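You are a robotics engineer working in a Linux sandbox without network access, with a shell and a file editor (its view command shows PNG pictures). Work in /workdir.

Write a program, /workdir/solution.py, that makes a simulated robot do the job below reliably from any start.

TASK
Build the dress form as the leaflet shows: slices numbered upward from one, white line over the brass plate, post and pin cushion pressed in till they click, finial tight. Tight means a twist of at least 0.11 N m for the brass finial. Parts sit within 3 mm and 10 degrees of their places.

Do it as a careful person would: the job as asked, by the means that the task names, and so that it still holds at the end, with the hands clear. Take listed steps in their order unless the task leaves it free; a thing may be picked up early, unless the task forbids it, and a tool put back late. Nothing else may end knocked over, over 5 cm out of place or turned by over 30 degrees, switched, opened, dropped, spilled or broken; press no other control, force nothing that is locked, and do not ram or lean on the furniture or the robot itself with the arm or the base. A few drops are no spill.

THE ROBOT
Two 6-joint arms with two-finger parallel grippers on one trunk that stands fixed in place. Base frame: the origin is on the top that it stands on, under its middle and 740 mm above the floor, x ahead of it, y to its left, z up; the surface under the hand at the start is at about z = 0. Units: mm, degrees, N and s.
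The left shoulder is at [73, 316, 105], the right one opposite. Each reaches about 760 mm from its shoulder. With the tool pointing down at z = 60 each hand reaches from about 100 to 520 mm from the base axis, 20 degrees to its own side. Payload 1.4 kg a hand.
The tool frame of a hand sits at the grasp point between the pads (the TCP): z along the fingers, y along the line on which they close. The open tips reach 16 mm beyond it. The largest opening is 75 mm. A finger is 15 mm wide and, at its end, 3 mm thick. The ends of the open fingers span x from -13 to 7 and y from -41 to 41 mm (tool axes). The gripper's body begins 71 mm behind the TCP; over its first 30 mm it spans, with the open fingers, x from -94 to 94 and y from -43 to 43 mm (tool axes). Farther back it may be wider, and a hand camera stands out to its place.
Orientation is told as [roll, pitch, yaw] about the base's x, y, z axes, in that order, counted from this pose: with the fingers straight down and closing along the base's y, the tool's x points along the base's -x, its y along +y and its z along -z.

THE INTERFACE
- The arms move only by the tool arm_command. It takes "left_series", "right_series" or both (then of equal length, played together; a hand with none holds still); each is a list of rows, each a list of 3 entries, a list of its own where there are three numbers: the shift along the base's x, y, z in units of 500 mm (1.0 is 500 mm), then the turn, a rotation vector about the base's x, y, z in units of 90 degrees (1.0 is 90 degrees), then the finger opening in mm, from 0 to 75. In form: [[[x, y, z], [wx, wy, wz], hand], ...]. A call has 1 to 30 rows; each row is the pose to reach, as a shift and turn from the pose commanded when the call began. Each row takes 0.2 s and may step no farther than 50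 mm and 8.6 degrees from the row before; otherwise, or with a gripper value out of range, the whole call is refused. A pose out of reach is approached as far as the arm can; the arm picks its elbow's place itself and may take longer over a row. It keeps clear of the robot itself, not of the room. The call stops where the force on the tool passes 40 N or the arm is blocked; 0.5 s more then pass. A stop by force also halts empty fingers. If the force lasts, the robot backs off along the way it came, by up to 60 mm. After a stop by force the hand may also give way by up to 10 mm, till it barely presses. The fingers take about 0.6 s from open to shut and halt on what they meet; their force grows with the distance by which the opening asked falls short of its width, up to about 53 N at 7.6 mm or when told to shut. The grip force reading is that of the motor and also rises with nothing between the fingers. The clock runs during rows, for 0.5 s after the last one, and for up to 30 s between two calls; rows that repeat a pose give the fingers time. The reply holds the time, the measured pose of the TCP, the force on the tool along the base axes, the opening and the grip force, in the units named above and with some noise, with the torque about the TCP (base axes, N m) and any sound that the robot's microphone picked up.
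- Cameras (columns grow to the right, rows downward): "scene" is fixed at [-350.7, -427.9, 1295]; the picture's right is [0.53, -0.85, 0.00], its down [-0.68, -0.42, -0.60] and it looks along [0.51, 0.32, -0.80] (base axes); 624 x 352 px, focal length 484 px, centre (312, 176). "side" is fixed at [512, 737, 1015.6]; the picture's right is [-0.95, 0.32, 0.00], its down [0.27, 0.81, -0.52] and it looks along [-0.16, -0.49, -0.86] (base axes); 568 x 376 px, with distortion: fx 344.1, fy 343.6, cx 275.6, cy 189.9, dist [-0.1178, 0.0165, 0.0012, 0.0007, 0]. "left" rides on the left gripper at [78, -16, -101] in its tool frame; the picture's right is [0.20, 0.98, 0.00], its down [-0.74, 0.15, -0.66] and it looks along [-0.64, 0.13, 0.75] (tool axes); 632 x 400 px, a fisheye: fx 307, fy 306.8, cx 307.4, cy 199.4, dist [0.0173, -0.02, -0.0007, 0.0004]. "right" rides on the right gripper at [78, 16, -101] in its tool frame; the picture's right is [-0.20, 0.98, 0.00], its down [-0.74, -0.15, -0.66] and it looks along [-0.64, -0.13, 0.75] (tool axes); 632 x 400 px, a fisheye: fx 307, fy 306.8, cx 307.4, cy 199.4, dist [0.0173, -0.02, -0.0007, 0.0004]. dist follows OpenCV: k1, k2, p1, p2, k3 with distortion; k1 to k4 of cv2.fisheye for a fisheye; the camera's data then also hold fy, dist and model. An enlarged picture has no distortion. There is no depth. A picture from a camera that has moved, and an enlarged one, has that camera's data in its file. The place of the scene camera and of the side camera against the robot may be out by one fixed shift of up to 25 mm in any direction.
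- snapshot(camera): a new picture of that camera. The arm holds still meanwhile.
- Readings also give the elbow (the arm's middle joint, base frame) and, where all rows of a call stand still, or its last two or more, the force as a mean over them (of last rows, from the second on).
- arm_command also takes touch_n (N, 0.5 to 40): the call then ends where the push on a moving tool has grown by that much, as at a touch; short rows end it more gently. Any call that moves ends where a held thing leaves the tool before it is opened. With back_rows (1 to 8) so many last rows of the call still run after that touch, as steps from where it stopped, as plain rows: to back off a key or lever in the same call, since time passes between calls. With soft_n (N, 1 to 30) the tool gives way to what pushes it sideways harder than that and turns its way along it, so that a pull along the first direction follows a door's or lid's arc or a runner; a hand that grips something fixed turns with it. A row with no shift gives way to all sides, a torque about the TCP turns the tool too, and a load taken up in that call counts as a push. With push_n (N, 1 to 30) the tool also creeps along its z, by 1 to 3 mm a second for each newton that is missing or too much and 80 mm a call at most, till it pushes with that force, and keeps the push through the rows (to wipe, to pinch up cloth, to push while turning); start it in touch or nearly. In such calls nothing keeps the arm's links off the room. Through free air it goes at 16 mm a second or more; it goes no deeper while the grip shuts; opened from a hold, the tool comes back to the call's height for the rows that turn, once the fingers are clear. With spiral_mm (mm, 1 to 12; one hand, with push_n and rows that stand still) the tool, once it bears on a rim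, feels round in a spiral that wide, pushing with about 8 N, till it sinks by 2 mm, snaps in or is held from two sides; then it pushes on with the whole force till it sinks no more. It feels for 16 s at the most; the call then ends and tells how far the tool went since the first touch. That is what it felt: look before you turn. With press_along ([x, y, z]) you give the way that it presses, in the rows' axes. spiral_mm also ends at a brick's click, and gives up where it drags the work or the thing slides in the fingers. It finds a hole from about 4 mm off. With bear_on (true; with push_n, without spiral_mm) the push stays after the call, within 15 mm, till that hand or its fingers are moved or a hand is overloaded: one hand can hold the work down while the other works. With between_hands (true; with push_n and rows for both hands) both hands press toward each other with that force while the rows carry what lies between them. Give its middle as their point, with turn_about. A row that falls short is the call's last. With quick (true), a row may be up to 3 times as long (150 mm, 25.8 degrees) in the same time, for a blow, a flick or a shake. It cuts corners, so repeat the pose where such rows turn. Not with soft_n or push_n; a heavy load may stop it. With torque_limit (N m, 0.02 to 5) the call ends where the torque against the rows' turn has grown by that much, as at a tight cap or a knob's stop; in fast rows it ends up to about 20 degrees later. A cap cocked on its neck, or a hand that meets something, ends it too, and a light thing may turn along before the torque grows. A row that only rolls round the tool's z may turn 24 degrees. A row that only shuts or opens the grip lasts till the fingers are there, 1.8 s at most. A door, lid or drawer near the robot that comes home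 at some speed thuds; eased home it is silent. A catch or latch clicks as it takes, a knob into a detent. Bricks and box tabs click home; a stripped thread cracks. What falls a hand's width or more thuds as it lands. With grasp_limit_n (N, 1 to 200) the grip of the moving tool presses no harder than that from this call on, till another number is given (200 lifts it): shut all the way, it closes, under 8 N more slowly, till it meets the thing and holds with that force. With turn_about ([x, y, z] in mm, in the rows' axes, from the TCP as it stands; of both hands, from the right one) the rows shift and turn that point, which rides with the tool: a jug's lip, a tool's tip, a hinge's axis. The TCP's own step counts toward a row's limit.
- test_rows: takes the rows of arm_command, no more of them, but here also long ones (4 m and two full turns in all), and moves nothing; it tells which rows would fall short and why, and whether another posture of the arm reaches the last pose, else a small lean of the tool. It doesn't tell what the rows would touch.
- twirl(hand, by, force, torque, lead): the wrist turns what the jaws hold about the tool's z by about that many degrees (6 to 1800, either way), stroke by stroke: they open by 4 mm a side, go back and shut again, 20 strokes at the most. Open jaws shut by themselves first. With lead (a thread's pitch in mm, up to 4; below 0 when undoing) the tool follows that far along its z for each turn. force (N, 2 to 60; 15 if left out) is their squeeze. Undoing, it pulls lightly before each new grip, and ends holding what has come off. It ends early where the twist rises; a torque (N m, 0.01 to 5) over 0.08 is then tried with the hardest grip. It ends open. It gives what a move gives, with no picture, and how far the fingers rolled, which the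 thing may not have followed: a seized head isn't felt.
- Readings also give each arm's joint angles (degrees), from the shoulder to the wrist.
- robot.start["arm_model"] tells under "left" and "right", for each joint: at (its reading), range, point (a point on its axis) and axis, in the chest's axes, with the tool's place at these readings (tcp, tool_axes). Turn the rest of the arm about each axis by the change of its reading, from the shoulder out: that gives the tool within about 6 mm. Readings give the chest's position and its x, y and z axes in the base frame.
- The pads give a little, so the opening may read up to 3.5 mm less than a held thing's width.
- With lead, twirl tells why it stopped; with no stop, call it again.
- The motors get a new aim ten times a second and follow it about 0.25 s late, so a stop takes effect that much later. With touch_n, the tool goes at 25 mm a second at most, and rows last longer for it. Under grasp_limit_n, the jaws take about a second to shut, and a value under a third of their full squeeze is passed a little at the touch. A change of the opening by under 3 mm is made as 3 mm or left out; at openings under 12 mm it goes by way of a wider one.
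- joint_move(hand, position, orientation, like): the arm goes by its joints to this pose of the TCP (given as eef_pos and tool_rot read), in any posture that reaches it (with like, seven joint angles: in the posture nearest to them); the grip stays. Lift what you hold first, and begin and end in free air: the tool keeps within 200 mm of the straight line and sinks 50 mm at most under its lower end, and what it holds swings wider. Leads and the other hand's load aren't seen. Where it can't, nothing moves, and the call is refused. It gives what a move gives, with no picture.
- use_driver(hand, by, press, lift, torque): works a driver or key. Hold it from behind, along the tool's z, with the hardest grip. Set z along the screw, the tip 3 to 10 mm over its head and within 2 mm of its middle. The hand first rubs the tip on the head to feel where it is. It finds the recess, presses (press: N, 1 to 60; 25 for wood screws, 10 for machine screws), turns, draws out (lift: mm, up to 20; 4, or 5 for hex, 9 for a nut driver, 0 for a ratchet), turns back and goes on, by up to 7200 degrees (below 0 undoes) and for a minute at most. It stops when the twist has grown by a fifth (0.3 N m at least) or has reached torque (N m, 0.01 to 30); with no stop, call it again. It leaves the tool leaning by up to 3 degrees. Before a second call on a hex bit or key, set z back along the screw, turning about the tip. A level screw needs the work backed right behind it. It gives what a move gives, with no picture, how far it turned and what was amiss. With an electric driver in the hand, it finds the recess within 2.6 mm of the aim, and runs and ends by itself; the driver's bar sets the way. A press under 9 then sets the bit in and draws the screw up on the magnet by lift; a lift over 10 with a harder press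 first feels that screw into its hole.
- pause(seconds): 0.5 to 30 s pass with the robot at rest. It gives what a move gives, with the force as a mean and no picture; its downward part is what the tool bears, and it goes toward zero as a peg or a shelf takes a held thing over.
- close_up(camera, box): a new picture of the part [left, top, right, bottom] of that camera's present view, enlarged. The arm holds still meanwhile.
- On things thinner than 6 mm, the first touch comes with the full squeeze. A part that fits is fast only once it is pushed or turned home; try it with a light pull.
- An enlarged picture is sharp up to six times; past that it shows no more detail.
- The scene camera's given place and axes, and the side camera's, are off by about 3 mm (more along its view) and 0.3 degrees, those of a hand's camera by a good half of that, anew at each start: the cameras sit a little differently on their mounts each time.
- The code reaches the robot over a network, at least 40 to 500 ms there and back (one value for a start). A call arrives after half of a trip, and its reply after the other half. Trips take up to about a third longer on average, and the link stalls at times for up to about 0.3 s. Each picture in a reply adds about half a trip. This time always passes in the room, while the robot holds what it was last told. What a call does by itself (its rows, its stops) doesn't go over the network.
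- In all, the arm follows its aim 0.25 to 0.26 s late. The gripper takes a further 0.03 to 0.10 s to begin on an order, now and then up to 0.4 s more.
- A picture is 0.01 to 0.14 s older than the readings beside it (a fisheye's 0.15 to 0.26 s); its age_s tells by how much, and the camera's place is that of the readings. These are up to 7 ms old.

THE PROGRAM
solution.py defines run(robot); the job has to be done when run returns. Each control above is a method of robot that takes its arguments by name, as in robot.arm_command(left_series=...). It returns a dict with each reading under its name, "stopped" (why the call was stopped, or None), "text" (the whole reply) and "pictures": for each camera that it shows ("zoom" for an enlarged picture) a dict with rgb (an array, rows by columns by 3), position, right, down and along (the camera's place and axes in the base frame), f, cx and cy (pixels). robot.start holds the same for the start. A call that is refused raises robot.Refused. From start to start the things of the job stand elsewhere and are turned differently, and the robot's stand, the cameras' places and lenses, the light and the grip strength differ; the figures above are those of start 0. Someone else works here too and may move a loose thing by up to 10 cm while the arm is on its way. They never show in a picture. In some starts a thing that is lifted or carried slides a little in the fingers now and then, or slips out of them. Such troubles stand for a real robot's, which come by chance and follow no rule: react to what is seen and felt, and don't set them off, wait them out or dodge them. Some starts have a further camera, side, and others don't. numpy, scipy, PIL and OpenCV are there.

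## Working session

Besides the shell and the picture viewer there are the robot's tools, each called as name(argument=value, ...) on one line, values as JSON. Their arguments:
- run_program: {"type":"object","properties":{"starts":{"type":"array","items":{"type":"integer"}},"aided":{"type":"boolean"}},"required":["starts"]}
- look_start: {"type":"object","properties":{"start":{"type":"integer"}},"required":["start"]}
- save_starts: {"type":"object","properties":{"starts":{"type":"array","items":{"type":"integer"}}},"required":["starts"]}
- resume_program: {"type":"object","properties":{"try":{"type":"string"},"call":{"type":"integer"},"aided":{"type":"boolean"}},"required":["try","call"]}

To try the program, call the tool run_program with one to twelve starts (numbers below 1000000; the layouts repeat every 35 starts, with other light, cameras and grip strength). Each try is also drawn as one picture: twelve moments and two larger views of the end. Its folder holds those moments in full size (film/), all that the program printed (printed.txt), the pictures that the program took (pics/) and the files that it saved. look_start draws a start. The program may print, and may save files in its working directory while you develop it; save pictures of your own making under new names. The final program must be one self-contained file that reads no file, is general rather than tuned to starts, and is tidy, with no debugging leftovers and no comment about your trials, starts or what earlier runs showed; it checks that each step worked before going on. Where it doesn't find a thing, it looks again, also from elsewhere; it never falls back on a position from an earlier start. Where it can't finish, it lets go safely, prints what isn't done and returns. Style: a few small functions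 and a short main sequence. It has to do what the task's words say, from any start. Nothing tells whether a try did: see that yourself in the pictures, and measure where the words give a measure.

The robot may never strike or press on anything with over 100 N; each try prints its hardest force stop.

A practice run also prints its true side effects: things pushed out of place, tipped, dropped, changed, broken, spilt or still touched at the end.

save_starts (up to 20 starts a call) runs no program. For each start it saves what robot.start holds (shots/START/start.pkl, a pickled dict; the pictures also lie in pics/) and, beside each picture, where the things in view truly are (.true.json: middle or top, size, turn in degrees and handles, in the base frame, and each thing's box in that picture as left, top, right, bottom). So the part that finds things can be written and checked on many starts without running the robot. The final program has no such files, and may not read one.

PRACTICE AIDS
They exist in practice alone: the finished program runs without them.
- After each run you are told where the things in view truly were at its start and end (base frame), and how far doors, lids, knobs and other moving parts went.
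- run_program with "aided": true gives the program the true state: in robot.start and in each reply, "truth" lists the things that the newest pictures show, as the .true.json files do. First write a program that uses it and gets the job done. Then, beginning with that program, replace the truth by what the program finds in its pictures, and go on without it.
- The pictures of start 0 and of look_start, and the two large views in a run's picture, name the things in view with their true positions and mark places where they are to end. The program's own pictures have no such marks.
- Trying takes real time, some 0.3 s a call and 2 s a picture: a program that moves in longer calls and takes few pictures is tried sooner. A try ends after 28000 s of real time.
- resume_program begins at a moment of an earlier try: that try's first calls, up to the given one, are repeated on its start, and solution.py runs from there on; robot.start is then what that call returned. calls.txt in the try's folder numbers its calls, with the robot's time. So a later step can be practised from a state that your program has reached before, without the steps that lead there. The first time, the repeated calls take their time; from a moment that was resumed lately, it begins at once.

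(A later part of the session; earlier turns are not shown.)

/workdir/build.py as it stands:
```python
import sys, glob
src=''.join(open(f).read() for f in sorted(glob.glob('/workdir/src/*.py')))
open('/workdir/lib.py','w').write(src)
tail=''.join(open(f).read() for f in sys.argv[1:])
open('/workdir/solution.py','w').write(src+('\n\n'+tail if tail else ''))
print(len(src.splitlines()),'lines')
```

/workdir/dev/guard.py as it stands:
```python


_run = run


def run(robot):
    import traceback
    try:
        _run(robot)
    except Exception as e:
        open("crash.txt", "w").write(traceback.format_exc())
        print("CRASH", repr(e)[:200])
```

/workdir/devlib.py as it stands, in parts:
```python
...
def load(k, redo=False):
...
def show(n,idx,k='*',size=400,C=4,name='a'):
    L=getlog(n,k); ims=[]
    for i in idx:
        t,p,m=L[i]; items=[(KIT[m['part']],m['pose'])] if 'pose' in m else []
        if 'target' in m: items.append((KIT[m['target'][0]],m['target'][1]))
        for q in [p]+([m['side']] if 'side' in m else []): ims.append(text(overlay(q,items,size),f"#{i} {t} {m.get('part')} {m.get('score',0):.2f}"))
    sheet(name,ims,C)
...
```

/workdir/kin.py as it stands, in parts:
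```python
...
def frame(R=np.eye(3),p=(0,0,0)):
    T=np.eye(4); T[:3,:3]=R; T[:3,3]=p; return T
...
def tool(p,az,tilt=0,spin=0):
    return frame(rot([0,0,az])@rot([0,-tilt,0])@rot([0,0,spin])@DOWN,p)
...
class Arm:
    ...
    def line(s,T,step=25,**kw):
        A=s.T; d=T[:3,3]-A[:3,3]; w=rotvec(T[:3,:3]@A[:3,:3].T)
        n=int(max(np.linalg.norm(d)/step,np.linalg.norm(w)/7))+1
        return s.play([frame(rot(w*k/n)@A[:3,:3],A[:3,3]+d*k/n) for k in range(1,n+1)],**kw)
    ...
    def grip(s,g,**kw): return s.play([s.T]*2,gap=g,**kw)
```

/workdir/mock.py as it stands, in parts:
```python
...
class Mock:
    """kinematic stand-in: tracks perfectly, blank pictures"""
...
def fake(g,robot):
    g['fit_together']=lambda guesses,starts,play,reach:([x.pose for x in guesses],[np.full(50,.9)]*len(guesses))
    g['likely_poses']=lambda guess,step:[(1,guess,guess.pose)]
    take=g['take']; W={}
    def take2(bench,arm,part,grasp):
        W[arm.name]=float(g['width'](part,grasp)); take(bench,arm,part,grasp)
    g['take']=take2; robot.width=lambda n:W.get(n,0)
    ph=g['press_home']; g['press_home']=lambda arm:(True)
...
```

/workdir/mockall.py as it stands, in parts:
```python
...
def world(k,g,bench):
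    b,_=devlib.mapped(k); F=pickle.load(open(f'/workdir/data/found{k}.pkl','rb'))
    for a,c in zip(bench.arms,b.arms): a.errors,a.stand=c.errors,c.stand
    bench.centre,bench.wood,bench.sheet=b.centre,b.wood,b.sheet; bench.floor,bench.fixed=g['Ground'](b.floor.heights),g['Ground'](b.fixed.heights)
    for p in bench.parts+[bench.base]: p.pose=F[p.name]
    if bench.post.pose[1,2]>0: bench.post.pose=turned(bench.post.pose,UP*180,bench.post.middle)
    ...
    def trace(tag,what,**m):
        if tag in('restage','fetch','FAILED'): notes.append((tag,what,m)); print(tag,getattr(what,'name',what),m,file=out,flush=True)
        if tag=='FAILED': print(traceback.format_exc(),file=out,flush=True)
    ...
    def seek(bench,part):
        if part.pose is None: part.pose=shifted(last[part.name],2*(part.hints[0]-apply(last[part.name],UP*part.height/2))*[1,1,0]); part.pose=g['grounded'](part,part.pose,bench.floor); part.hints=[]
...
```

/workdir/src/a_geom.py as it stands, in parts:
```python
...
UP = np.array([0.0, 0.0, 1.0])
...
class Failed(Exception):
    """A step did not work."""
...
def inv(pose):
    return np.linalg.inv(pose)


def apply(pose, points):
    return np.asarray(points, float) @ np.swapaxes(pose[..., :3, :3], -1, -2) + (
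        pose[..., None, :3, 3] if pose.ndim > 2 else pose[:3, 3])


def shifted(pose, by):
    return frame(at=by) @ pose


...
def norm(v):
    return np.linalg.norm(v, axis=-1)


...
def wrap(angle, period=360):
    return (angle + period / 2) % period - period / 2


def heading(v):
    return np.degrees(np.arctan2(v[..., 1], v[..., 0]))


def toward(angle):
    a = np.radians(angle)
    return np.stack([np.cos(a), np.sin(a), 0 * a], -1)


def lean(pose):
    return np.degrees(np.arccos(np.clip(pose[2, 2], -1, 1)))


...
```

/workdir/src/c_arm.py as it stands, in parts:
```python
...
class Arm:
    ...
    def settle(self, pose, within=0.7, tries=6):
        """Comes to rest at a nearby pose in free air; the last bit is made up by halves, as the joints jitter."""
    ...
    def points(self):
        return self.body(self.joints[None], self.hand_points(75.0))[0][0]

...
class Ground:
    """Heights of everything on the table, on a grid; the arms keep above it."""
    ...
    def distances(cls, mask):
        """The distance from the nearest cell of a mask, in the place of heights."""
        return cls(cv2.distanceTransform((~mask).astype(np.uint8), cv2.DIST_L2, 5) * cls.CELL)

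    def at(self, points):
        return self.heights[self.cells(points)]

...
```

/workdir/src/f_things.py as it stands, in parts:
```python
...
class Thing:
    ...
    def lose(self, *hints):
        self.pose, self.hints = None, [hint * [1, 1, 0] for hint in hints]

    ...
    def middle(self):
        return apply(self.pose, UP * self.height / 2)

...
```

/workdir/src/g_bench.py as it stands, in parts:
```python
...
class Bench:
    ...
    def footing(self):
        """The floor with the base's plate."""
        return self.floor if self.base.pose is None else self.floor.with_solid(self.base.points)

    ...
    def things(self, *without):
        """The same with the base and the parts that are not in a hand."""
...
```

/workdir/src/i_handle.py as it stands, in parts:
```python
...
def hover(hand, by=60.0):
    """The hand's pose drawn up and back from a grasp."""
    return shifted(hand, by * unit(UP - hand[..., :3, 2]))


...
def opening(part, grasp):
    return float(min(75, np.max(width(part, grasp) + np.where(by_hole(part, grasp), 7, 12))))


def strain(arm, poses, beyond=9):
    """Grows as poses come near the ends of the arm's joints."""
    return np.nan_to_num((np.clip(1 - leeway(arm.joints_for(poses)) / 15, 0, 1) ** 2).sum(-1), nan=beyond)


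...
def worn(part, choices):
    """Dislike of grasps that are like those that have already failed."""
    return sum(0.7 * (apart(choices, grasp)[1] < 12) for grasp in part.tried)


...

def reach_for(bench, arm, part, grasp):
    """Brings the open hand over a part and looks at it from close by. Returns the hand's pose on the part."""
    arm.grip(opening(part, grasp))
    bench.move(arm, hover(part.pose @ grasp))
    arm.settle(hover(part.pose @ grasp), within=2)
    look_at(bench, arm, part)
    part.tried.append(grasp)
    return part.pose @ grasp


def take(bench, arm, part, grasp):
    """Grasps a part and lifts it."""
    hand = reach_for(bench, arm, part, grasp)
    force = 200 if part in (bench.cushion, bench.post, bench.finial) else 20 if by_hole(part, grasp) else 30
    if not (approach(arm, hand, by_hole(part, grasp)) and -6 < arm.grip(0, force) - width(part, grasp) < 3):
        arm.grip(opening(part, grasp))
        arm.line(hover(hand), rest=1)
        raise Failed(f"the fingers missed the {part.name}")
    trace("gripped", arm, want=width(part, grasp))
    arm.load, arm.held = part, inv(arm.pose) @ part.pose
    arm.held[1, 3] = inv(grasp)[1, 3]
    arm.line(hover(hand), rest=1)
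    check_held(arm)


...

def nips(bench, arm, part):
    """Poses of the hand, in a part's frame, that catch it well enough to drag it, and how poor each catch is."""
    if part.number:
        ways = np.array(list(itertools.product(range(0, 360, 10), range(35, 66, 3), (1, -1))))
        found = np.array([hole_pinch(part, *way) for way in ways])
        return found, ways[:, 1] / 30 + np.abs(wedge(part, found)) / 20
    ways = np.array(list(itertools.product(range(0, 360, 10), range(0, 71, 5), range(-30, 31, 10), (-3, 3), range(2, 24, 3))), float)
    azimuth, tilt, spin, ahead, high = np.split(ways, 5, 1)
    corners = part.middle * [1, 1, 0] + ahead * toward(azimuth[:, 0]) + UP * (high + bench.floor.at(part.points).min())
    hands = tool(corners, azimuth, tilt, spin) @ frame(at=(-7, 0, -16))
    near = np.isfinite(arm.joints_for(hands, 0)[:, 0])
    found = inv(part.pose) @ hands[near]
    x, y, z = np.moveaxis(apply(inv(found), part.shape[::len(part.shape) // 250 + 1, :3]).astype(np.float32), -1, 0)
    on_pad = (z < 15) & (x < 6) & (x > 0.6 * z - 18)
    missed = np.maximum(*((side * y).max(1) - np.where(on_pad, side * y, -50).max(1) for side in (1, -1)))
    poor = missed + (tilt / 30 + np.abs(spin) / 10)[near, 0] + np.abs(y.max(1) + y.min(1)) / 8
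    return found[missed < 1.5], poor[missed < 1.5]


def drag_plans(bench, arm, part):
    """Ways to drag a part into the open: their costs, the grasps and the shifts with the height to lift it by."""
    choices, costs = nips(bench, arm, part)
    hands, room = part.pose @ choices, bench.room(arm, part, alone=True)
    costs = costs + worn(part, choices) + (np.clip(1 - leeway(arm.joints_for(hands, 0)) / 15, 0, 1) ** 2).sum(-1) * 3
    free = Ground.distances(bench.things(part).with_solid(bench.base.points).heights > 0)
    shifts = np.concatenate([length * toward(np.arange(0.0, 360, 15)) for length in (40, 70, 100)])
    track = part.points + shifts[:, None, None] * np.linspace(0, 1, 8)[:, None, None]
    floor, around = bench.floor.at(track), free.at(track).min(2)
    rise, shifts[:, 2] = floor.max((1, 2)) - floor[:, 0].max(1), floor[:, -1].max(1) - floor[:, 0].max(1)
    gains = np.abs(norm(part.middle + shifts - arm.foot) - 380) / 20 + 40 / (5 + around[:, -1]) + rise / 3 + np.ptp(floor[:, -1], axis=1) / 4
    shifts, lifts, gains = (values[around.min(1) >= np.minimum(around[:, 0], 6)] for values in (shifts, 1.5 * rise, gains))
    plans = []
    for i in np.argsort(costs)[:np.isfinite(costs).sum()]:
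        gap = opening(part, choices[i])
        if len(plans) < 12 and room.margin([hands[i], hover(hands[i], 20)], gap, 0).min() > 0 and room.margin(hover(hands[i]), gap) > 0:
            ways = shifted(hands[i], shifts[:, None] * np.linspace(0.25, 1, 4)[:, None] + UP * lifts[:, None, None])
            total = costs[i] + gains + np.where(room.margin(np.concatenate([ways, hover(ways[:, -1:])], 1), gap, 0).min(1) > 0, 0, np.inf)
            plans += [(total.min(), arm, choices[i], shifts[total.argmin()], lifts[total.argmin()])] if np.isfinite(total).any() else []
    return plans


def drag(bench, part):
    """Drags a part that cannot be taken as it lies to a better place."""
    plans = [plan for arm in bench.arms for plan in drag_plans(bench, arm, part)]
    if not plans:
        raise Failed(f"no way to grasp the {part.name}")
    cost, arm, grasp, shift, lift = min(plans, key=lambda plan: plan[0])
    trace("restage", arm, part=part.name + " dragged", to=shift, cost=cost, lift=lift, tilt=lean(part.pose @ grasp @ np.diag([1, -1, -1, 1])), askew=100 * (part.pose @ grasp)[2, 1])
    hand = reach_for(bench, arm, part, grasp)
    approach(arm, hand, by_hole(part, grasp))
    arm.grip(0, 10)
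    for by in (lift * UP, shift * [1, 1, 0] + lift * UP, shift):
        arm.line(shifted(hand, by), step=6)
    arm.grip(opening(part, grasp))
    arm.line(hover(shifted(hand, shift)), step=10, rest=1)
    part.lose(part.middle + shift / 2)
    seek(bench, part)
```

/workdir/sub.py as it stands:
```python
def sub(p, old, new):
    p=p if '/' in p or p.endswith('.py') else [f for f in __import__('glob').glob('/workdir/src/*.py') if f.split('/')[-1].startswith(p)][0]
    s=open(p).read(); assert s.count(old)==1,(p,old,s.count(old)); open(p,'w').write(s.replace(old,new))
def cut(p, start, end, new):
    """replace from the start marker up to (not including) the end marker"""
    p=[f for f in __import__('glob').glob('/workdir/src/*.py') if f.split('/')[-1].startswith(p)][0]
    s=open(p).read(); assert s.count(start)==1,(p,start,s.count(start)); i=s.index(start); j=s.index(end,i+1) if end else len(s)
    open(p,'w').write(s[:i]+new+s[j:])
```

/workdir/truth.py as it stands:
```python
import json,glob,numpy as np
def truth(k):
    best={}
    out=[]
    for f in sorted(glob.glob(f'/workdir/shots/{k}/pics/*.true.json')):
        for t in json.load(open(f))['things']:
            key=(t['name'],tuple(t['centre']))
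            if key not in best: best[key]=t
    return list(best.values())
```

View /workdir/shots/5/pics/000_scene.png

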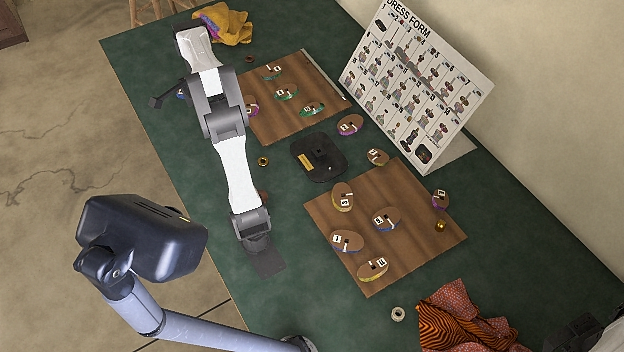

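```bash
cd /workdir && export OMP_NUM_THREADS=1 OPENBLAS_NUM_THREADS=1
python3 - <<'E'
from sub import *
cut('i_handle','def nips(bench, arm, part):',None,'''def drag_plans(bench, arm, part):
    """Ways to drag a part into the open with the shut fingertips in its hole or behind its top: cost, arm, grasp and shift."""
    upright = lean(part.pose) < 45
    bored = upright and part not in (bench.cushion, bench.finial)
    top = apply(part.pose, UP * part.height) if upright else np.array([*part.middle[:2], part.points[:, 2].max()])
    ways = np.array(list(itertools.product(range(0, 360, 10), range(30, 63, 4), (-55, -30, 0, 30, 55) if bored else (-90, 90))), float)
    hands = tool(top - 3 * UP + 14 * (not bored) * toward(ways[:, 0]), *np.split(ways, 3, 1)) @ frame(at=(-7 * bored, 0, -16))
    room = bench.room(arm, part, alone=True)
    margin = room.margin([hands, hover(hands, 20), hover(hands)], 0).min(0)
    costs = 8 / margin + 2 * strain(arm, hands) + ways[:, 1] / 10 + np.abs(ways[:, 2]) / 40 + worn(part, inv(part.pose) @ hands)
    shifts = np.concatenate([length * toward(np.arange(0.0, 360, 10)) for length in (40, 70, 100)])
    track = part.points + shifts[:, None, None] * np.linspace(0, 1, 8)[:, None, None]
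    floor, around = bench.footing().at(track), Ground.distances(bench.things(part).heights > 0).at(track).min(2)
    gains = np.abs(norm(part.middle + shifts - arm.foot) - 380) / 15 + 40 / (5 + around[:, -1]) + np.ptp(floor[:, -1], axis=1) / 4
    passable = (np.diff(floor.mean(2)).max(1) < 0.3) & (around.min(1) >= np.minimum(around[:, 0], 6))
    plans = []
    for i in sorted(np.flatnonzero(margin > 0), key=lambda i: costs[i])[:40]:
        astray = np.abs(wrap(heading(-shifts) - ways[i, 0])) / (90 if bored else 30)
        for k in sorted(np.flatnonzero(passable & (astray < 1)), key=lambda k: gains[k] + 3 * astray[k] ** 2)[:4]:
            way = shifted(hands[i], np.outer(np.linspace(0.2, 1, 5), shifts[k]))
            if room.margin([*way, hover(way[-1])], 0).min() > 0:
                plans.append((costs[i] + gains[k] + 3 * astray[k] ** 2, arm, inv(part.pose) @ hands[i], shifts[k]))
    return plans


def drag(bench, part):
    """Drags a part that cannot be taken as it lies to a better place."""
    plans = [plan for arm in bench.arms for plan in drag_plans(bench, arm, part)]
    if not plans:
        raise Failed(f"no way to grasp the {part.name}")
    cost, arm, grasp, shift = min(plans, key=lambda plan: plan[0])
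    trace("restage", arm, part=part.name + " dragged", to=shift, cost=cost, tilt=lean(part.pose @ grasp @ np.diag([1, -1, -1, 1])), askew=100 * (part.pose @ grasp)[2, 1])
    hand = reach_for(bench, arm, part, grasp, 0)
    arm.settle(shifted(hand, 12 * UP), within=1)
    arm.line(shifted(hand, -6 * UP), step=4, rest=1)
    trace("hooked", arm, off=(arm.pose - hand)[:3, 3])
    arm.line(shifted(hand, shift - 6 * UP), step=5, rest=1)
    trace("dragged", arm, off=(arm.pose - hand)[:3, 3])
    arm.line(shifted(hand, shift + 15 * UP), step=5)
    arm.line(hover(shifted(hand, shift)), rest=1)
    part.lose(part.middle + shift / 2)
    seek(bench, part)
''')
sub('i_handle','''def reach_for(bench, arm, part, grasp):
    """Brings the open hand over a part and looks at it from close by. Returns the hand's pose on the part."""
    arm.grip(opening(part, grasp))
''','''def reach_for(bench, arm, part, grasp, gap):
    """Brings the hand over a part and looks at it from close by. Returns the hand's pose on the part."""
    arm.grip(gap)
''')
sub('i_handle','''    hand = reach_for(bench, arm, part, grasp)
    force''','''    hand = reach_for(bench, arm, part, grasp, opening(part, grasp))
    force''')
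E
python3 build.py && (nohup python3 mockall.py 16 8 2 18 12 0 > /tmp/m1.txt 2>&1 &) ; (nohup python3 mockall.py 7 9 17 13 4 > /tmp/m2.txt 2>&1 &); sleep 560; cat /tmp/m1.txt /tmp/m2.txt
```

```text
2429 lines
16 calls 627 t150 restaged: ['s3', 'pin cushion dragged', 'pin cushion', 'post', 's1', 's4', 's5', 's7', 's9', 's10'] costly: [('slice 11', np.float64(7.3))] ['The dress form is built.']
8 calls 672 t162 restaged: ['stem', 's1', 's2', 's5', 's6', 's8', 's10', 's11', 's12', 'neck'] costly: [('slice 11', np.float64(7.3))] ['The dress form is built.']
2 calls 636 t151 restaged: ['s12', 's1', 's2', 's3', 's6', 's7', 's8', 's10', 's11', 's12'] costly: [('slice 11', np.float64(7.3))] ['The dress form is built.']
7 calls 606 t152 restaged: ['post', 's1', 's2', 's4', 's5', 's6', 's7', 's9', 's10', 'neck ring dragged'] costly: [('slice 5', np.float64(7.0)), ('slice 11', np.float64(7.4))] ['The dress form is built.']
9 calls 643 t151 restaged: ['post', 'collar', 's1', 's2', 's3', 's4', 's5', 's9', 's10', 's12'] costly: [('slice 11', np.float64(7.4))] ['The dress form is built.']
17 calls 580 t128 restaged: ['post', 's1', 's2', 's3', 's4', 's6', 's7', 's9'] costly: [('slice 11', np.float64(7.4))] ['The dress form is built.']
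```

```bash
cd /workdir && export OMP_NUM_THREADS=1 OPENBLAS_NUM_THREADS=1 && sleep 240; tail -n +4 /tmp/m1.txt /tmp/m2.txt; python3 build.py dev/trace.py dev/full.py dev/guard.py && cat > mockdev.py <<'E'
from mockall import *
k=int(sys.argv[1]); os.makedirs('/tmp/mock',exist_ok=True); os.chdir('/tmp/mock'); os.system('rm -f *')
r=Mock(pickle.load(open(f'/workdir/shots/{k}/start.pkl','rb')))
g={'__name__':'lib'}; exec(compile(open('/workdir/solution.py').read(),'/workdir/solution.py','exec'),g); fake(g,r)
g['merit']=lambda *a:1.0; g['survey']=survey=lambda bench:world(k,g,bench); g['STOP']=sys.argv[2]
g['run'](r); os.system('tail -n 4 trace.txt | cut -c1-200; cat crash.txt 2>/dev/null')
E
python3 mockdev.py 0 collar
```

```text
==> /tmp/m1.txt <==
18 calls 573 t131 restaged: ['s2 dragged', 's1', 's4', 's5', 's9', 's12'] costly: [('slice 11', np.float64(7.5))] ['The dress form is built.']
12 calls 613 t144 restaged: ['stem', 's1', 's2', 's7', 's8', 's10', 's11', 's12'] costly: [('slice 11', np.float64(7.4))] ['The dress form is built.']

==> /tmp/m2.txt <==
13 calls 640 t141 restaged: ['s2', 's3', 's4', 's5', 's6', 's7', 's9', 's10', 's12'] costly: [('slice 11', np.float64(7.6))] ['The dress form is built.']
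4 calls 605 t135 restaged: ['s1', 's3', 's6', 's7', 's8', 's11'] costly: [('slice 11', np.float64(7.3))] ['The dress form is built.']
2429 lines
sink left t=0.0 [327.  132.2 262.3] F[ 0.1 -1.   0. ] gap 30.0 depth=22.0 lead=0.5 off=[-0.2 -0.1] turn=[-0.3 -0.1 -0.2]
down left t=0.0 [326.4 132.4 180.5] F[ 0.1 -1.   0. ] gap 30.0 depth=103.8 want=103.0 off=[-0.8  0.1] stopped=None
#24 seat collar score 0.90 at [331.7 130.1  31.9] lean 0 moved [0. 0. 0.] [ 0.  0. -0.]
== checkpoint call 136 t=0.0 cpu=31 before after mount collar
```

run_program(starts=[0,16])

```text
start 0: the program ran to its end; ended at 835 s after 479 calls; force stops 0; side effects: none; picture: runs/031_start0/film.png
truly, at the start (base frame, mm): brass collar middle [584.0, 397.0, 5.0], turned -152.0 degrees; turned stem middle [600.0, -292.0, 15.0], turned 14.0 degrees; blue body slice middle [243.0, -68.0, 15.0], turned 54.0 degrees; pink body slice middle [332.0, 273.0, 15.0], turned -9.0 degrees; yellow body slice middle [367.0, -18.0, 15.0], turned 0.0 degrees; green body slice middle [367.0, 396.0, 15.0], turned 0.0 degrees; blue body slice middle [433.0, 593.0, 7.0], turned -63.0 degrees; pink body slice middle [508.0, -137.0, 15.0], turned 161.0 degrees; yellow body slice middle [136.0, 63.0, 7.0], turned 14.0 degrees; green body slice middle [367.0, 495.0, 15.0], turned 180.0 degrees; blue body slice middle [367.0, -120.0, 15.0], turned 0.0 degrees; pink body slice middle [142.0, 191.0, 7.0], turned -175.0 degrees; yellow body slice middle [262.0, -210.0, 15.0], turned 180.0 degrees; green body slice middle [463.0, 122.0, 7.0], turned 22.0 degrees; linen neck middle [324.0, -270.0, 14.0], turned 30.0 degrees; neck ring middle [457.0, 344.0, 12.0], turned -170.0 degrees
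truly, at the end (base frame, mm): brass collar middle [584.0, 397.0, 5.0], turned -152.0 degrees; turned stem middle [600.0, -292.0, 15.0], turned 14.0 degrees; blue body slice middle [243.0, -68.0, 15.0], turned 54.0 degrees; pink body slice middle [332.0, 273.0, 15.0], turned -9.0 degrees; yellow body slice middle [367.0, -18.0, 15.0], turned 0.0 degrees; green body slice middle [367.0, 396.0, 15.0], turned 0.0 degrees; blue body slice middle [433.0, 593.0, 7.0], turned -63.0 degrees; pink body slice middle [508.0, -137.0, 15.0], turned 161.0 degrees; yellow body slice middle [136.0, 63.0, 7.0], turned 14.0 degrees; green body slice middle [367.0, 495.0, 15.0], turned -180.0 degrees; blue body slice middle [367.0, -120.0, 15.0], turned 0.0 degrees; pink body slice middle [142.0, 191.0, 7.0], turned -175.0 degrees; yellow body slice middle [262.0, -210.0, 15.0], turned 180.0 degrees; green body slice middle [251.0, 586.0, 7.0], turned 12.0 degrees; linen neck middle [324.0, -270.0, 14.0], turned 30.0 degrees; neck ring middle [457.0, 344.0, 12.0], turned -170.0 degrees
Trying again: the post does not enter its socket
Trying again: the post and the base are not seen as they should be
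Trying again: the post does not click
Trying again: the post does not click
Trying again: the post does not click
Trying again: the post does not click
Trying again: the post does not click
Giving up, as it went wrong 7 times. Not mounted: post, collar, stem, slice 1, slice 2, slice 3, slice 4, slice 5, slice 6, slice 7, slice 8, slice 9, slice 10, slice 11, slice 12, neck, neck ring, finial

start 16: the program ran to its end; ended at 213 s after 74 calls; force stops 0; side effects: none; picture: runs/031_start16/film.png
truly, at the start (base frame, mm): brass collar middle [189.0, 510.0, 5.0], turned 22.0 degrees; turned stem middle [463.0, 149.0, 23.0], turned 113.0 degrees; blue body slice middle [148.0, 419.0, 7.0], turned 123.0 degrees; pink body slice middle [451.0, 372.0, 7.0], turned -178.0 degrees; yellow body slice middle [454.0, 489.0, 7.0], turned 167.0 degrees; green body slice middle [367.0, 696.0, 15.0], turned 0.0 degrees; blue body slice middle [37.0, 725.0, 7.0], turned 15.0 degrees; pink body slice middle [393.0, 19.0, 11.0], turned 115.0 degrees; yellow body slice middle [252.0, 191.0, 15.0], turned -85.0 degrees; green body slice middle [367.0, 795.0, 15.0], turned 180.0 degrees; blue body slice middle [367.0, 180.0, 15.0], turned 0.0 degrees; pink body slice middle [222.0, 686.0, 15.0], turned -18.0 degrees; yellow body slice middle [262.0, 90.0, 15.0], turned -180.0 degrees; green body slice middle [367.0, 610.0, 15.0], turned -165.0 degrees; linen neck middle [627.0, 137.0, 9.0], turned 121.0 degrees; neck ring middle [325.0, 897.0, 4.0], turned -165.0 degrees
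truly, at the end (base frame, mm): brass collar middle [189.0, 510.0, 5.0], turned 22.0 degrees; turned stem middle [463.0, 149.0, 23.0], turned 113.0 degrees; blue body slice middle [148.0, 419.0, 7.0], turned 123.0 degrees; pink body slice middle [451.0, 372.0, 7.0], turned -178.0 degrees; yellow body slice middle [454.0, 489.0, 7.0], turned 167.0 degrees; green body slice middle [367.0, 696.0, 15.0], turned 0.0 degrees; blue body slice middle [37.0, 725.0, 7.0], turned 15.0 degrees; pink body slice middle [393.0, 19.0, 11.0], turned 115.0 degrees; yellow body slice middle [252.0, 191.0, 15.0], turned -85.0 degrees; green body slice middle [367.0, 795.0, 15.0], turned 180.0 degrees; blue body slice middle [367.0, 180.0, 15.0], turned 0.0 degrees; pink body slice middle [222.0, 686.0, 15.0], turned -18.0 degrees; yellow body slice middle [262.0, 90.0, 15.0], turned -180.0 degrees; green body slice middle [367.0, 610.0, 15.0], turned -165.0 degrees; linen neck middle [627.0, 137.0, 9.0], turned 121.0 degrees; neck ring middle [325.0, 897.0, 4.0], turned -165.0 degrees
Trying again: no free way for the right arm
Trying again: no free way for the right arm
Trying again: no free way for the right arm
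Trying again: no free way for the right arm
Trying again: no free way for the right arm
Trying again: no free way for the right arm
Trying again: no free way for the right arm
Giving up, as it went wrong 7 times. Not mounted: pin cushion, post, collar, stem, slice 1, slice 2, slice 3, slice 4, slice 5, slice 6, slice 7, slice 8, slice 9, slice 10, slice 11, slice 12, neck, neck ring, finial
```

```bash
cd /workdir && cut -c1-420 runs/031_start16/trace.txt | head -30; echo; cut -c1-170 runs/031_start0/trace.txt | grep -v "^sink" | awk '/== mount.*post/{p=1} p' | head -75
```

```text
== survey {'part': (), 'cpu': 0}
boards [0.59, 0.48, 0.17, 0.13] {}
leaflet [249.   8.  14.] {}
stock 333.608371208224 {'base': (0.6, array([320., 440.,  10.]), 0), 'post': (0.6, array([488., 696.,  25.]), 90), 'slice 2': (0.94, array([445., 375.,   7.]), 1), 'slice 10': (0.93, array([214., 689.,  15.]), 0), 'slice 1': (0.92, array([142., 420.,   7.]), 1), 'slice 4': (0.92, array([359., 696.,  15.]), 1), 'slice 11': (0.9, array([256.,  89.,  15.]), 1), 'slice 3': (0.89, array([449., 492.,   7.]), 1), 'slice 7':
residue [0.4 0.5 1.  0.4 0.6 0.2 0.9 0.2 0.7 0.7 3.2] {}
== checkpoint call 74 t=212.5 cpu=97 before after survey ()
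== locate_all {'part': (), 'cpu': 97}
FAILED no free way for the right arm {}
FAILED no free way for the right arm {}
FAILED no free way for the right arm {}
FAILED no free way for the right arm {}
FAILED no free way for the right arm {}
FAILED no free way for the right arm {}
FAILED no free way for the right arm {}
end left t=181.4 [186.7 376.  186.5] F[-0.6 -0.8 -0.6] gap 75.0 calls=74

== mount {'part': 'post', 'cpu': 122}
#18 ends post score 0.73 at [511.  510.3  25.7] lean 90 moved [-0.7  2.3 -0.2] [-0.2 -0.2  0.1]
fetch left t=328.0 [500.8 393.1  84.6] F[-2.3 -0.6 -0.2] gap 75.0 part=post cost=[1.2 0.1] tilt=65.0
#19 look post score 0.71 at [511.9 510.1  28.6] lean 90 moved [ 0.9 -0.2  2.9] [ 0.1 -0.  -0.3]
at left t=340.7 [507.  379.5  38.9] F[-1.5  0.9  1. ] gap 22.2 off=[-0.7 -0.6  0.1]
gripped left t=341.9 [506.7 380.2  36.9] F[0.4 0.1 2. ] gap 9.4 want=10.0
#20 held post score 0.62 at [507.9 497.   79.3] lean 90 moved [-0.8 -0.2 -2.1] [-0.1 -0.   0.2]
#21 held post score 0.67 at [331.5 132.   41.4] lean 0 moved [-0.9  1.8 -0.1] [ 0.3 -0.   0. ]
#22 side post score 0.68 at [330.8 132.7  43.7] lean 0 moved [-0.7  0.7  2.4] [ 0.  0. -0.]
#23 align post score 0.67 at [331.3 132.4  41.9] lean 1 moved [-0.2  0.5  0.5] [0.4 0.4 0. ] | base [329.1 130.    9.4] 0.72
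error left t=360.8 [323.9 136.4 171.3] F[-0.2  0.3 -0.9] gap 9.4 error=[0.1 3.3 0.4] turn=[0.4 0.7 0.7]
#24 held post score 0.69 at [329.7 128.7  41.2] lean 0 moved [ 0.9 -1.5  0.1] [-0.2  0.  -0. ]
#25 side post score 0.75 at [327.8 130.1  43.3] lean 0 moved [-1.9  1.3  2.1] [ 0.  0. -0.]
#26 align post score 0.73 at [329.6 128.9  42. ] lean 0 moved [-0.2  0.1  0.8] [ 0.1  0.2 -0. ] | base [330.7 129.5   9.5] 0.70
error left t=365.4 [321.1 136.  170.4] F[ 0.6 -0.8  0.2] gap 9.4 error=[-0.4 -1.2  0.5] turn=[-0.1  0.2  0.1]
#27 held post score 0.66 at [330.3 128.9  42. ] lean 0 moved [ 0.3 -0.6  0.1] [-0.1  0.  -0. ]
#28 side post score 0.79 at [327.7 130.3  43.3] lean 0 moved [-2.6  1.4  1.4] [ 0.  0. -0.]
#29 align post score 0.72 at [330.1 129.   42.7] lean 0 moved [-0.1  0.1  0.7] [ 0.1  0.  -0. ] | base [331.4 129.5  10.2] 0.72
error left t=371.9 [321.5 136.7 170.3] F[ 0.5 -0.1 -1.2] gap 9.4 error=[-0.6 -1.2  0.5] turn=[-0.2  0.2  0.1]
#30 held post score 0.65 at [331.2 129.3  42.7] lean 0 moved [-0.4  0.4  0. ] [ 0.1  0.1 -0. ]
#31 side post score 0.81 at [329.1 130.3  43.9] lean 0 moved [-2.1  0.9  1.2] [-0. -0. -0.]
#32 align post score 0.72 at [331.1 129.3  42.8] lean 0 moved [-0.   0.   0.1] [-0.1 -0.1 -0. ] | base [331.1 129.9  10.5] 0.72
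error left t=375.5 [322.1 136.9 170.3] F[0.3 0.3 0.5] gap 9.4 error=[ 0.4 -0.4  0.3] turn=[ 0.  -0.2 -0.1]
wiggle left t=390.3 [327.7 132.1 161.1] F[ 2.  -0.2  1.7] gap 9.4 
FAILED the post does not enter its socket {}
#33 held post score 0.66 at [513.5 495.6  83.5] lean 89 moved [ 2.8 -0.2 -0.2] [-0.1 -1.7 -1. ]
put left t=406.5 [508.  381.   43.1] F[-0.3  0.1  0.7] gap 9.4 off=[-0.3  0.8 -3.5]
#34 look post score 0.60 at [512.1 510.1  29.7] lean 90 moved [ 0.2 -0.   1.1] [ 0.  -0.  -0.1]
#35 base base score 0.75 at [329.5 128.5  10.1] lean 0 moved [-1.6 -1.4 -0.4] [ 0.  -0.   0.1]
#36 ends post score 0.62 at [509.6 514.7  28.3] lean 90 moved [-2.5  4.6 -1.4] [-0.3 -0.2  0.1]
fetch left t=427.5 [499.2 398.9  87.4] F[-0.1  0.   0.2] gap 75.0 part=post cost=[1.8 0.1] tilt=65.0
#37 look post score 0.74 at [512.2 514.5  30.8] lean 90 moved [ 2.6 -0.2  2.5] [ 0.   0.  -0.1]
at left t=441.9 [508.  384.5  40.6] F[-0.2  0.4  0.3] gap 21.8 off=[-0.7  0.5  1.4]
gripped left t=443.1 [507.6 384.3  41.1] F[ 1.7 -0.3  0. ] gap 9.3 want=10.0
#38 held post score 0.73 at [507.1 501.1  84.6] lean 89 moved [-1.  -0.  -2.3] [-0.4  0.3  0.1]
#39 held post score 0.62 at [329.8 127.7  43.9] lean 0 moved [-0.2  0.7 -0.1] [ 0.1 -0.   0. ]
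#40 side post score 0.53 at [330.7 128.7  49.4] lean 0 moved [0.9 1.  5.6] [ 0.  0. -0.]
#41 align post score 0.63 at [329.7 128.1  44.8] lean 0 moved [-0.1  0.5  0.9] [0.4 0.4 0. ] | base [327.6 129.3   6.6] 0.73
error left t=462.0 [321.4 135.1 174.2] F[-0.3 -0.8 -0.5] gap 9.3 error=[2.4 0.5 6.2] turn=[ 0.   0.4 -0.1]
#42 held post score 0.81 at [343.5 116.9  41.5] lean 9 moved [ 15.9 -11.8   2. ] [-5.5 -7.6 -0.6]
#43 side post score 0.26 at [342.9 114.7  36.2] lean 9 moved [-0.6 -2.3 -5.3] [ 0. -0.  0.]
#44 align post score 0.77 at [343.2 117.2  41.4] lean 9 moved [-0.3  0.3 -0.1] [ 0.1  0.1 -0. ] | base [327.6 129.3   6.6] 0.00
FAILED the post and the base are not seen as they should be {}
#45 held post score 0.64 at [513.6 494.4  85.8] lean 88 moved [ 1.7 -0.1 -0. ] [-0.1 -2.  -0.7]
put left t=480.3 [509.3 382.   47.2] F[-2.3 -0.7  2. ] gap 9.3 off=[ 1.8  1.2 -5.8]
#46 look post score 0.53 at [511.5 514.6  32.2] lean 90 moved [-0.7  0.   1.4] [-0.1  0.   0.7]
#47 base base score 0.80 at [329.5 128.7   9.3] lean 0 moved [ 1.9 -0.6  2.7] [ 0.  -0.   0.1]
#48 ends post score 0.48 at [503.5 262.   31.1] lean 90 moved [  -8.1 -252.5   -1.1] [   0.5   -0.2 -179.5]
restage left t=501.8 [503.4 404.   90.5] F[-1.2 -0.4 -1. ] gap 74.6 part=post dragged to=[-68.9 -12.2   0. ] cost=8.3 tilt=30.0 askew=50.0
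#49 look post score 0.53 at [504.4 262.6  32.3] lean 90 moved [0.9 0.6 1.2] [ 0.4 -0.1 -0.1]
hooked left t=517.2 [511.4 392.5  44.9] F[-0.2 -0.2  0.2] gap 0.0 off=[-0.8 -0.  -4.6]
dragged left t=521.0 [443.2 378.4  44. ] F[ 0.4  0.3 -0.3] gap 0.0 off=[-69.1 -14.1  -5.5]
#50 around base score 0.00
#51 around base score 0.00
#52 around base score 0.00
#53 around base score 0.00
found [472. 386.   0.] {'post': (0.57, array([508., 393.,  24.]))}
restage left t=551.7 [334.4 467.6 168.2] F[-0.7  1.  -0.1] gap 74.6 part=post to=[ 85.5 631.7   5. ] cost=8.5
#54 look post score 0.58 at [508.5 264.5  24.1] lean 90 moved [ 0.5  0.  -0.8] [-0. -0. -0.]
at left t=570.2 [507.1 387.3  35.7] F[-1.6  0.2 -0.6] gap 21.4 off=[-0.1 -1.4 -0.3]
gripped left t=571.4 [507.4 387.3  36. ] F[-0.4 -0.2  0.1] gap 9.3 want=10.0
#55 held post score 0.76 at [510.2 262.1  53.6] lean 81 moved [  2.6   1.9 -19.7] [9.  0.1 1.1]
#56 held post score 0.90 at [ 88.  632.3  74.4] lean 90 moved [ 0.  -0.1  0.5] [ 0.1  0.1 -0. ]
put left t=585.8 [148.3 523.4  18.3] F[0.3 1.8 0.4] gap 9.3 off=[ 1.1  0.3 -0.8]
#57 look post score 0.65 at [ 86.1 631.5   2.8] lean 90 moved [ 0.6 -0.3 -2.2] [-0.2 -0.1 -0.8]
fetch left t=589.1 [147.3 523.8  76.6] F[ 0.3 -0.5  0.4] gap 26.2 part=post cost=[2.3 0.1] tilt=80.0
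#58 look post score 0.64 at [ 88.3 632.7   5.6] lean 90 moved [2.2 1.2 2.8] [ 0.   0.  -0.2]
at left t=603.0 [149.2 521.4  17.2] F[-0.7  0.9  0.1] gap 22.2 off=[ 0.1 -0.7  0.5]
gripped left t=604.2 [149.3 521.5  17.2] F[-0.2 -0.1 -0.3] gap 9.3 want=10.0
#59 held post score 0.63 at [ 89.4 626.6  62.3] lean 90 moved [ 0.1  0.1 -0. ] [ 0.   0.  -0.1]
#60 held post score 0.73 at [330.6 128.1  41.9] lean 0 moved [ 0.6 -0.5  0. ] [-0.1 -0.1  0. ]
#61 side post score 0.61 at [330.2 129.5  46.2] lean 0 moved [-0.3  1.3  4.3] [ 0.  0. -0.]
#62 align post score 0.71 at [330.3 128.4  42.7] lean 0 moved [-0.3  0.3  0.8] [0.3 0.4 0. ] | base [328.6 129.2   8. ] 0.72
error left t=623.4 [321.2 136.3 168.7] F[ 0.5 -0.3  0.3] gap 9.3 error=[1.8 0.5 2.7] turn=[0.  0.3 0.3]
#63 held post score 0.67 at [328.4 130.6  40.3] lean 0 moved [-0.5  1.1  0. ] [ 0.2 -0.   0. ]
```

```bash
cd /workdir && export OMP_NUM_THREADS=1 OPENBLAS_NUM_THREADS=1 && cut -c1-170 runs/031_start0/trace.txt | awk '/^#32/{p=1} /^#33/{p=0} p' | cut -d' ' -f1,4- | sed 's/  */ /g' | head -22; echo ...; cut -c1-150 runs/031_start0/trace.txt | awk '/^#63/{p=1} p' | grep -v "held\|side" | cut -d' ' -f1,2,4- | sed 's/  */ /g' | head -48; python3 -c "
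from devlib import *
show(31,[32,41,48],k=0,size=330,C=6)"
```

```text
#32 score 0.72 at [331.1 129.3 42.8] lean 0 moved [-0. 0. 0.1] [-0.1 -0.1 -0. ] | base [331.1 129.9 10.5] 0.72
error [322.1 136.9 170.3] F[0.3 0.3 0.5] gap 9.4 error=[ 0.4 -0.4 0.3] turn=[ 0. -0.2 -0.1]
sink [323. 137.2 167.3] F[ 0.6 -0.3 0.3] gap 9.4 depth=-6.3 lead=0.6 off=[ 0.6 -0.1] turn=[ 0.1 0.1 -0. ]
sink [322. 137.2 162.9] F[ 0.2 0.6 -0.5] gap 9.4 depth=-1.9 lead=0.0 off=[-0.4 -0.1] turn=[ 0.2 0.3 -0. ]
sink [324.1 137.2 162.7] F[ 0.3 -0.1 -0.1] gap 9.4 depth=-1.7 lead=2.2 off=[ 1.7 -0.1] turn=[-0. -0.4 0.1]
sink [323.3 136.7 162.6] F[0.9 0.2 0.7] gap 9.4 depth=-1.6 lead=4.3 off=[ 1. -0.6] turn=[-0.1 -0.5 -0. ]
sink [322.1 137.6 162.6] F[-0.6 -0.9 0.2] gap 9.4 depth=-1.6 lead=6.4 off=[-0.2 0.3] turn=[-0.1 -0.7 -0. ]
sink [323.7 136.3 162.5] F[-1. 0.2 -0.6] gap 9.4 depth=-1.4 lead=8.3 off=[ 1.4 -1. ] turn=[-0.5 -1.5 -0. ]
sink [323.2 137.3 162.3] F[ 0.7 -0.8 1.6] gap 9.4 depth=-1.3 lead=10.1 off=[0.8 0. ] turn=[-0.7 -1.9 0.1]
sink [323.3 137.1 162.2] F[0.5 0.7 2.6] gap 9.4 depth=-1.1 lead=11.7 off=[ 0.9 -0.2] turn=[-0.9 -2.3 -0.1]
sink [322.1 136.7 162. ] F[-0.6 0.8 1.3] gap 9.4 depth=-1.0 lead=13.2 off=[-0.2 -0.6] turn=[-0.9 -2.6 -0.1]
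sink [323.1 135.9 161.9] F[-2. 2.6 1.8] gap 9.4 depth=-0.9 lead=3.4 off=[ 0.7 -1.4] turn=[-1.3 -3. 0.1]
sink [324.6 134.5 161.7] F[-1.3 0.6 2.7] gap 9.4 depth=-0.7 lead=6.7 off=[ 2.2 -2.8] turn=[-1.5 -3.4 0.4]
sink [326.1 134.1 161.6] F[-2.6 0.9 4.1] gap 9.4 depth=-0.6 lead=10.1 off=[ 3.7 -3.2] turn=[-2. -4.1 0.3]
sink [327.2 133.2 161.3] F[-1.9 1.4 4.8] gap 9.4 depth=-0.3 lead=13.3 off=[ 4.8 -4.1] turn=[-2.3 -4.6 0.2]
wiggle [327.7 132.1 161.1] F[ 2. -0.2 1.7] gap 9.4 
sink [326.9 132.4 161.3] F[-0.9 0.9 4.6] gap 9.4 depth=-0.3 lead=3.5 off=[ 4.5 -4.9] turn=[-2.3 -4.5 -0.1]
sink [327.5 133. 161.1] F[-2. 1.5 5.8] gap 9.4 depth=-0.1 lead=6.8 off=[ 5.1 -4.3] turn=[-2.6 -5.1 -0.1]
sink [328.4 132.1 160.8] F[-1.2 1.3 5.1] gap 9.4 depth=0.2 lead=10.0 off=[ 6. -5.2] turn=[-3. -5.7 -0.1]
sink [328.6 130.7 160.6] F[-1. 0.3 4. ] gap 9.4 depth=0.4 lead=13.3 off=[ 6.2 -6.7] turn=[-3.4 -6.2 -0.3]
FAILED does not enter its socket {}
...
#65 align score 0.77 at [328.3 130.6 41.1] lean 0 moved [-0.1 0. 0.8] [0. 0.1 0. ] | base [329.1 131.3 8.2] 0.74
error left [319.3 138.1 166.2] F[ 1.6 0.1 -1.1] gap 9.3 error=[-0.1 -1. 0.8] turn=[0.1 0.1 0.2]
#68 align score 0.80 at [329.1 130.2 41. ] lean 0 moved [-0.2 -0. 0.8] [0. 0.2 0. ] | base [329.8 130.8 9. ] 0.75
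error left [319.8 138.6 165.4] F[-0.6 0.3 -0.4] gap 9.3 error=[-0.1 -0.9 0. ] turn=[-0.2 0.1 0.2]
#71 align score 0.78 at [329.3 129.8 41.8] lean 0 moved [-0.1 -0. 0.8] [0. 0.1 0. ] | base [330.3 130.9 9.6] 0.74
error left [319.8 138.6 165.4] F[-0.6 0.3 -0.4] gap 9.3 error=[-0.1 -1.5 0.2] turn=[-0.3 0.1 0.2]
sink left [319.8 138.5 160.5] F[ 0.1 -0.8 0.1] gap 9.3 depth=-4.3 lead=0.0 off=[-0.5 -0.9] turn=[-0. 0.3 0.2]
sink left [320.2 139.3 157.3] F[-0.7 0.1 -0.2] gap 9.3 depth=-1.1 lead=0.3 off=[-0.1 -0.1] turn=[-0.1 0.4 0.3]
sink left [320.6 139.8 156.6] F[-0.6 0. 1. ] gap 9.3 depth=-0.4 lead=1.2 off=[0.3 0.4] turn=[-0.1 0.2 0.5]
sink left [320.3 139.7 153.9] F[ 0.4 0.1 -0.1] gap 9.3 depth=2.3 lead=0.8 off=[0.1 0.3] turn=[-0.1 0.1 0.4]
sink left [320.5 139.1 149.5] F[ 0.1 -0.7 -0.1] gap 9.3 depth=6.7 lead=0.0 off=[ 0.2 -0.3] turn=[-0.1 0.3 0.4]
sink left [321. 139.7 146.9] F[0.5 0.6 0. ] gap 9.3 depth=9.3 lead=0.9 off=[0.7 0.3] turn=[-0.1 0.2 0.4]
sink left [321.3 139.5 146.7] F[-1.3 0.8 0.3] gap 9.3 depth=9.4 lead=4.2 off=[1. 0.] turn=[-0.3 -0.3 0.4]
sink left [320.8 138.2 146.6] F[-1.3 0.5 1.4] gap 9.3 depth=9.6 lead=7.6 off=[ 0.6 -1.2] turn=[-0.6 -1. 0.1]
sink left [321.8 137.4 146.4] F[-2.3 0.5 2.6] gap 9.3 depth=9.7 lead=10.9 off=[ 1.5 -2. ] turn=[-0.9 -1.6 0.1]
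sink left [322.7 136.7 145.9] F[-2.7 0.4 1.2] gap 9.3 depth=10.2 lead=14.0 off=[ 2.4 -2.7] turn=[-1.2 -2.2 -0.1]
wiggle left [323.6 135.7 145.6] F[ 1.8 -0.5 0. ] gap 9.3 
sink left [322.9 136.4 146.1] F[-1.7 1.4 2.1] gap 9.3 depth=10.0 lead=3.2 off=[ 2.7 -3. ] turn=[-1.3 -1.9 -0.1]
sink left [323.8 136. 145.7] F[0.7 0.1 2.8] gap 9.3 depth=10.5 lead=6.3 off=[ 3.5 -3.4] turn=[-1.6 -2.5 -0.1]
sink left [323.8 135.5 145.5] F[-1.8 0.7 2.2] gap 9.3 depth=10.6 lead=9.6 off=[ 3.6 -3.9] turn=[-1.9 -3.1 -0.1]
sink left [324.3 135.4 143.7] F[-1.4 0.6 2. ] gap 9.3 depth=12.4 lead=11.3 off=[ 4. -4.] turn=[-2.1 -3.4 -0.1]
sink left [325. 134.7 143.9] F[-1.3 0.8 4.3] gap 9.3 depth=12.3 lead=15.0 off=[ 4.7 -4.7] turn=[-2.4 -4. -0.4]
#72 top score 0.66 at [329.8 129.5 13.6] lean 0 moved [-0.6 -1.3 0. ] [ 0. -0. 0.1]
press left [326.4 132.3 215. ] F[0.6 0.5 8.1] gap 9.1 force=6
press left [326.1 132. 214.7] F[-0.4 0.8 9.4] gap 9.1 force=11
press left [325.8 132.4 214.7] F[ 0.3 0.5 16.3] gap 9.1 force=16
press left [326.1 132.4 213.3] F[-0.8 -0.6 19.8] gap 9.1 force=21
press left [325.6 133.4 209.2] F[-1.9 1.2 22. ] gap 9.1 force=26
press left [325.4 133.6 208.9] F[ 0.4 -0.6 26.2] gap 9.1 force=31
press left [325.5 133.8 208.6] F[-0.4 0.3 28.8] gap 9.1 force=36
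FAILED the does not click {}
#73 base score 0.71 at [329. 127.7 9.9] lean 0 moved [-1.3 -3.1 0.4] [-0. -0.1 0. ]
#74 top score 0.74 at [330.8 129.4 13.9] lean 0 moved [1.8 1.7 0. ] [ 0.1 -0.1 0. ]
press left [327.5 132.5 214.8] F[-0.4 1.1 4.9] gap 9.1 force=6
press left [327.3 132.1 214.6] F[ 0.1 -0.5 10.5] gap 9.1 force=11
press left [327.6 132.6 214.4] F[-0.9 0.3 15.9] gap 9.1 force=16
press left [327.4 132.5 213.2] F[-0.4 0.8 19.3] gap 9.1 force=21
press left [326.2 133.3 208.9] F[-0.3 -0.7 20.9] gap 9.1 force=26
press left [326.1 133.5 208.6] F[-0.2 0.2 25.4] gap 9.1 force=31
press left [326.2 133.3 208.3] F[ 0.4 0.8 28.2] gap 9.1 force=36
FAILED the does not click {}
#75 base score 0.73 at [328.2 127.4 10.2] lean 0 moved [-0.8 -0.3 0.3] [ 0. -0. 0.1]
#76 top score 0.59 at [329.7 128.6 14.2] lean 0 moved [1.6 1.2 0. ] [ 0. -0. 0.]
press left [326.6 132. 215. ] F[1. 0.1 6.8] gap 9.1 force=6
press left [326.7 132.7 214.8] F[-0.1 0.3 12.8] gap 9.1 force=11
press left [326.7 132.9 214.4] F[-0.6 0.5 16. ] gap 9.1 force=16
press left [325.9 132.3 212.8] F[-0.1 0.2 18.9] gap 9.1 force=21
press left [325.4 133. 209.1] F[-0.6 1.8 23.8] gap 9.1 force=26
```

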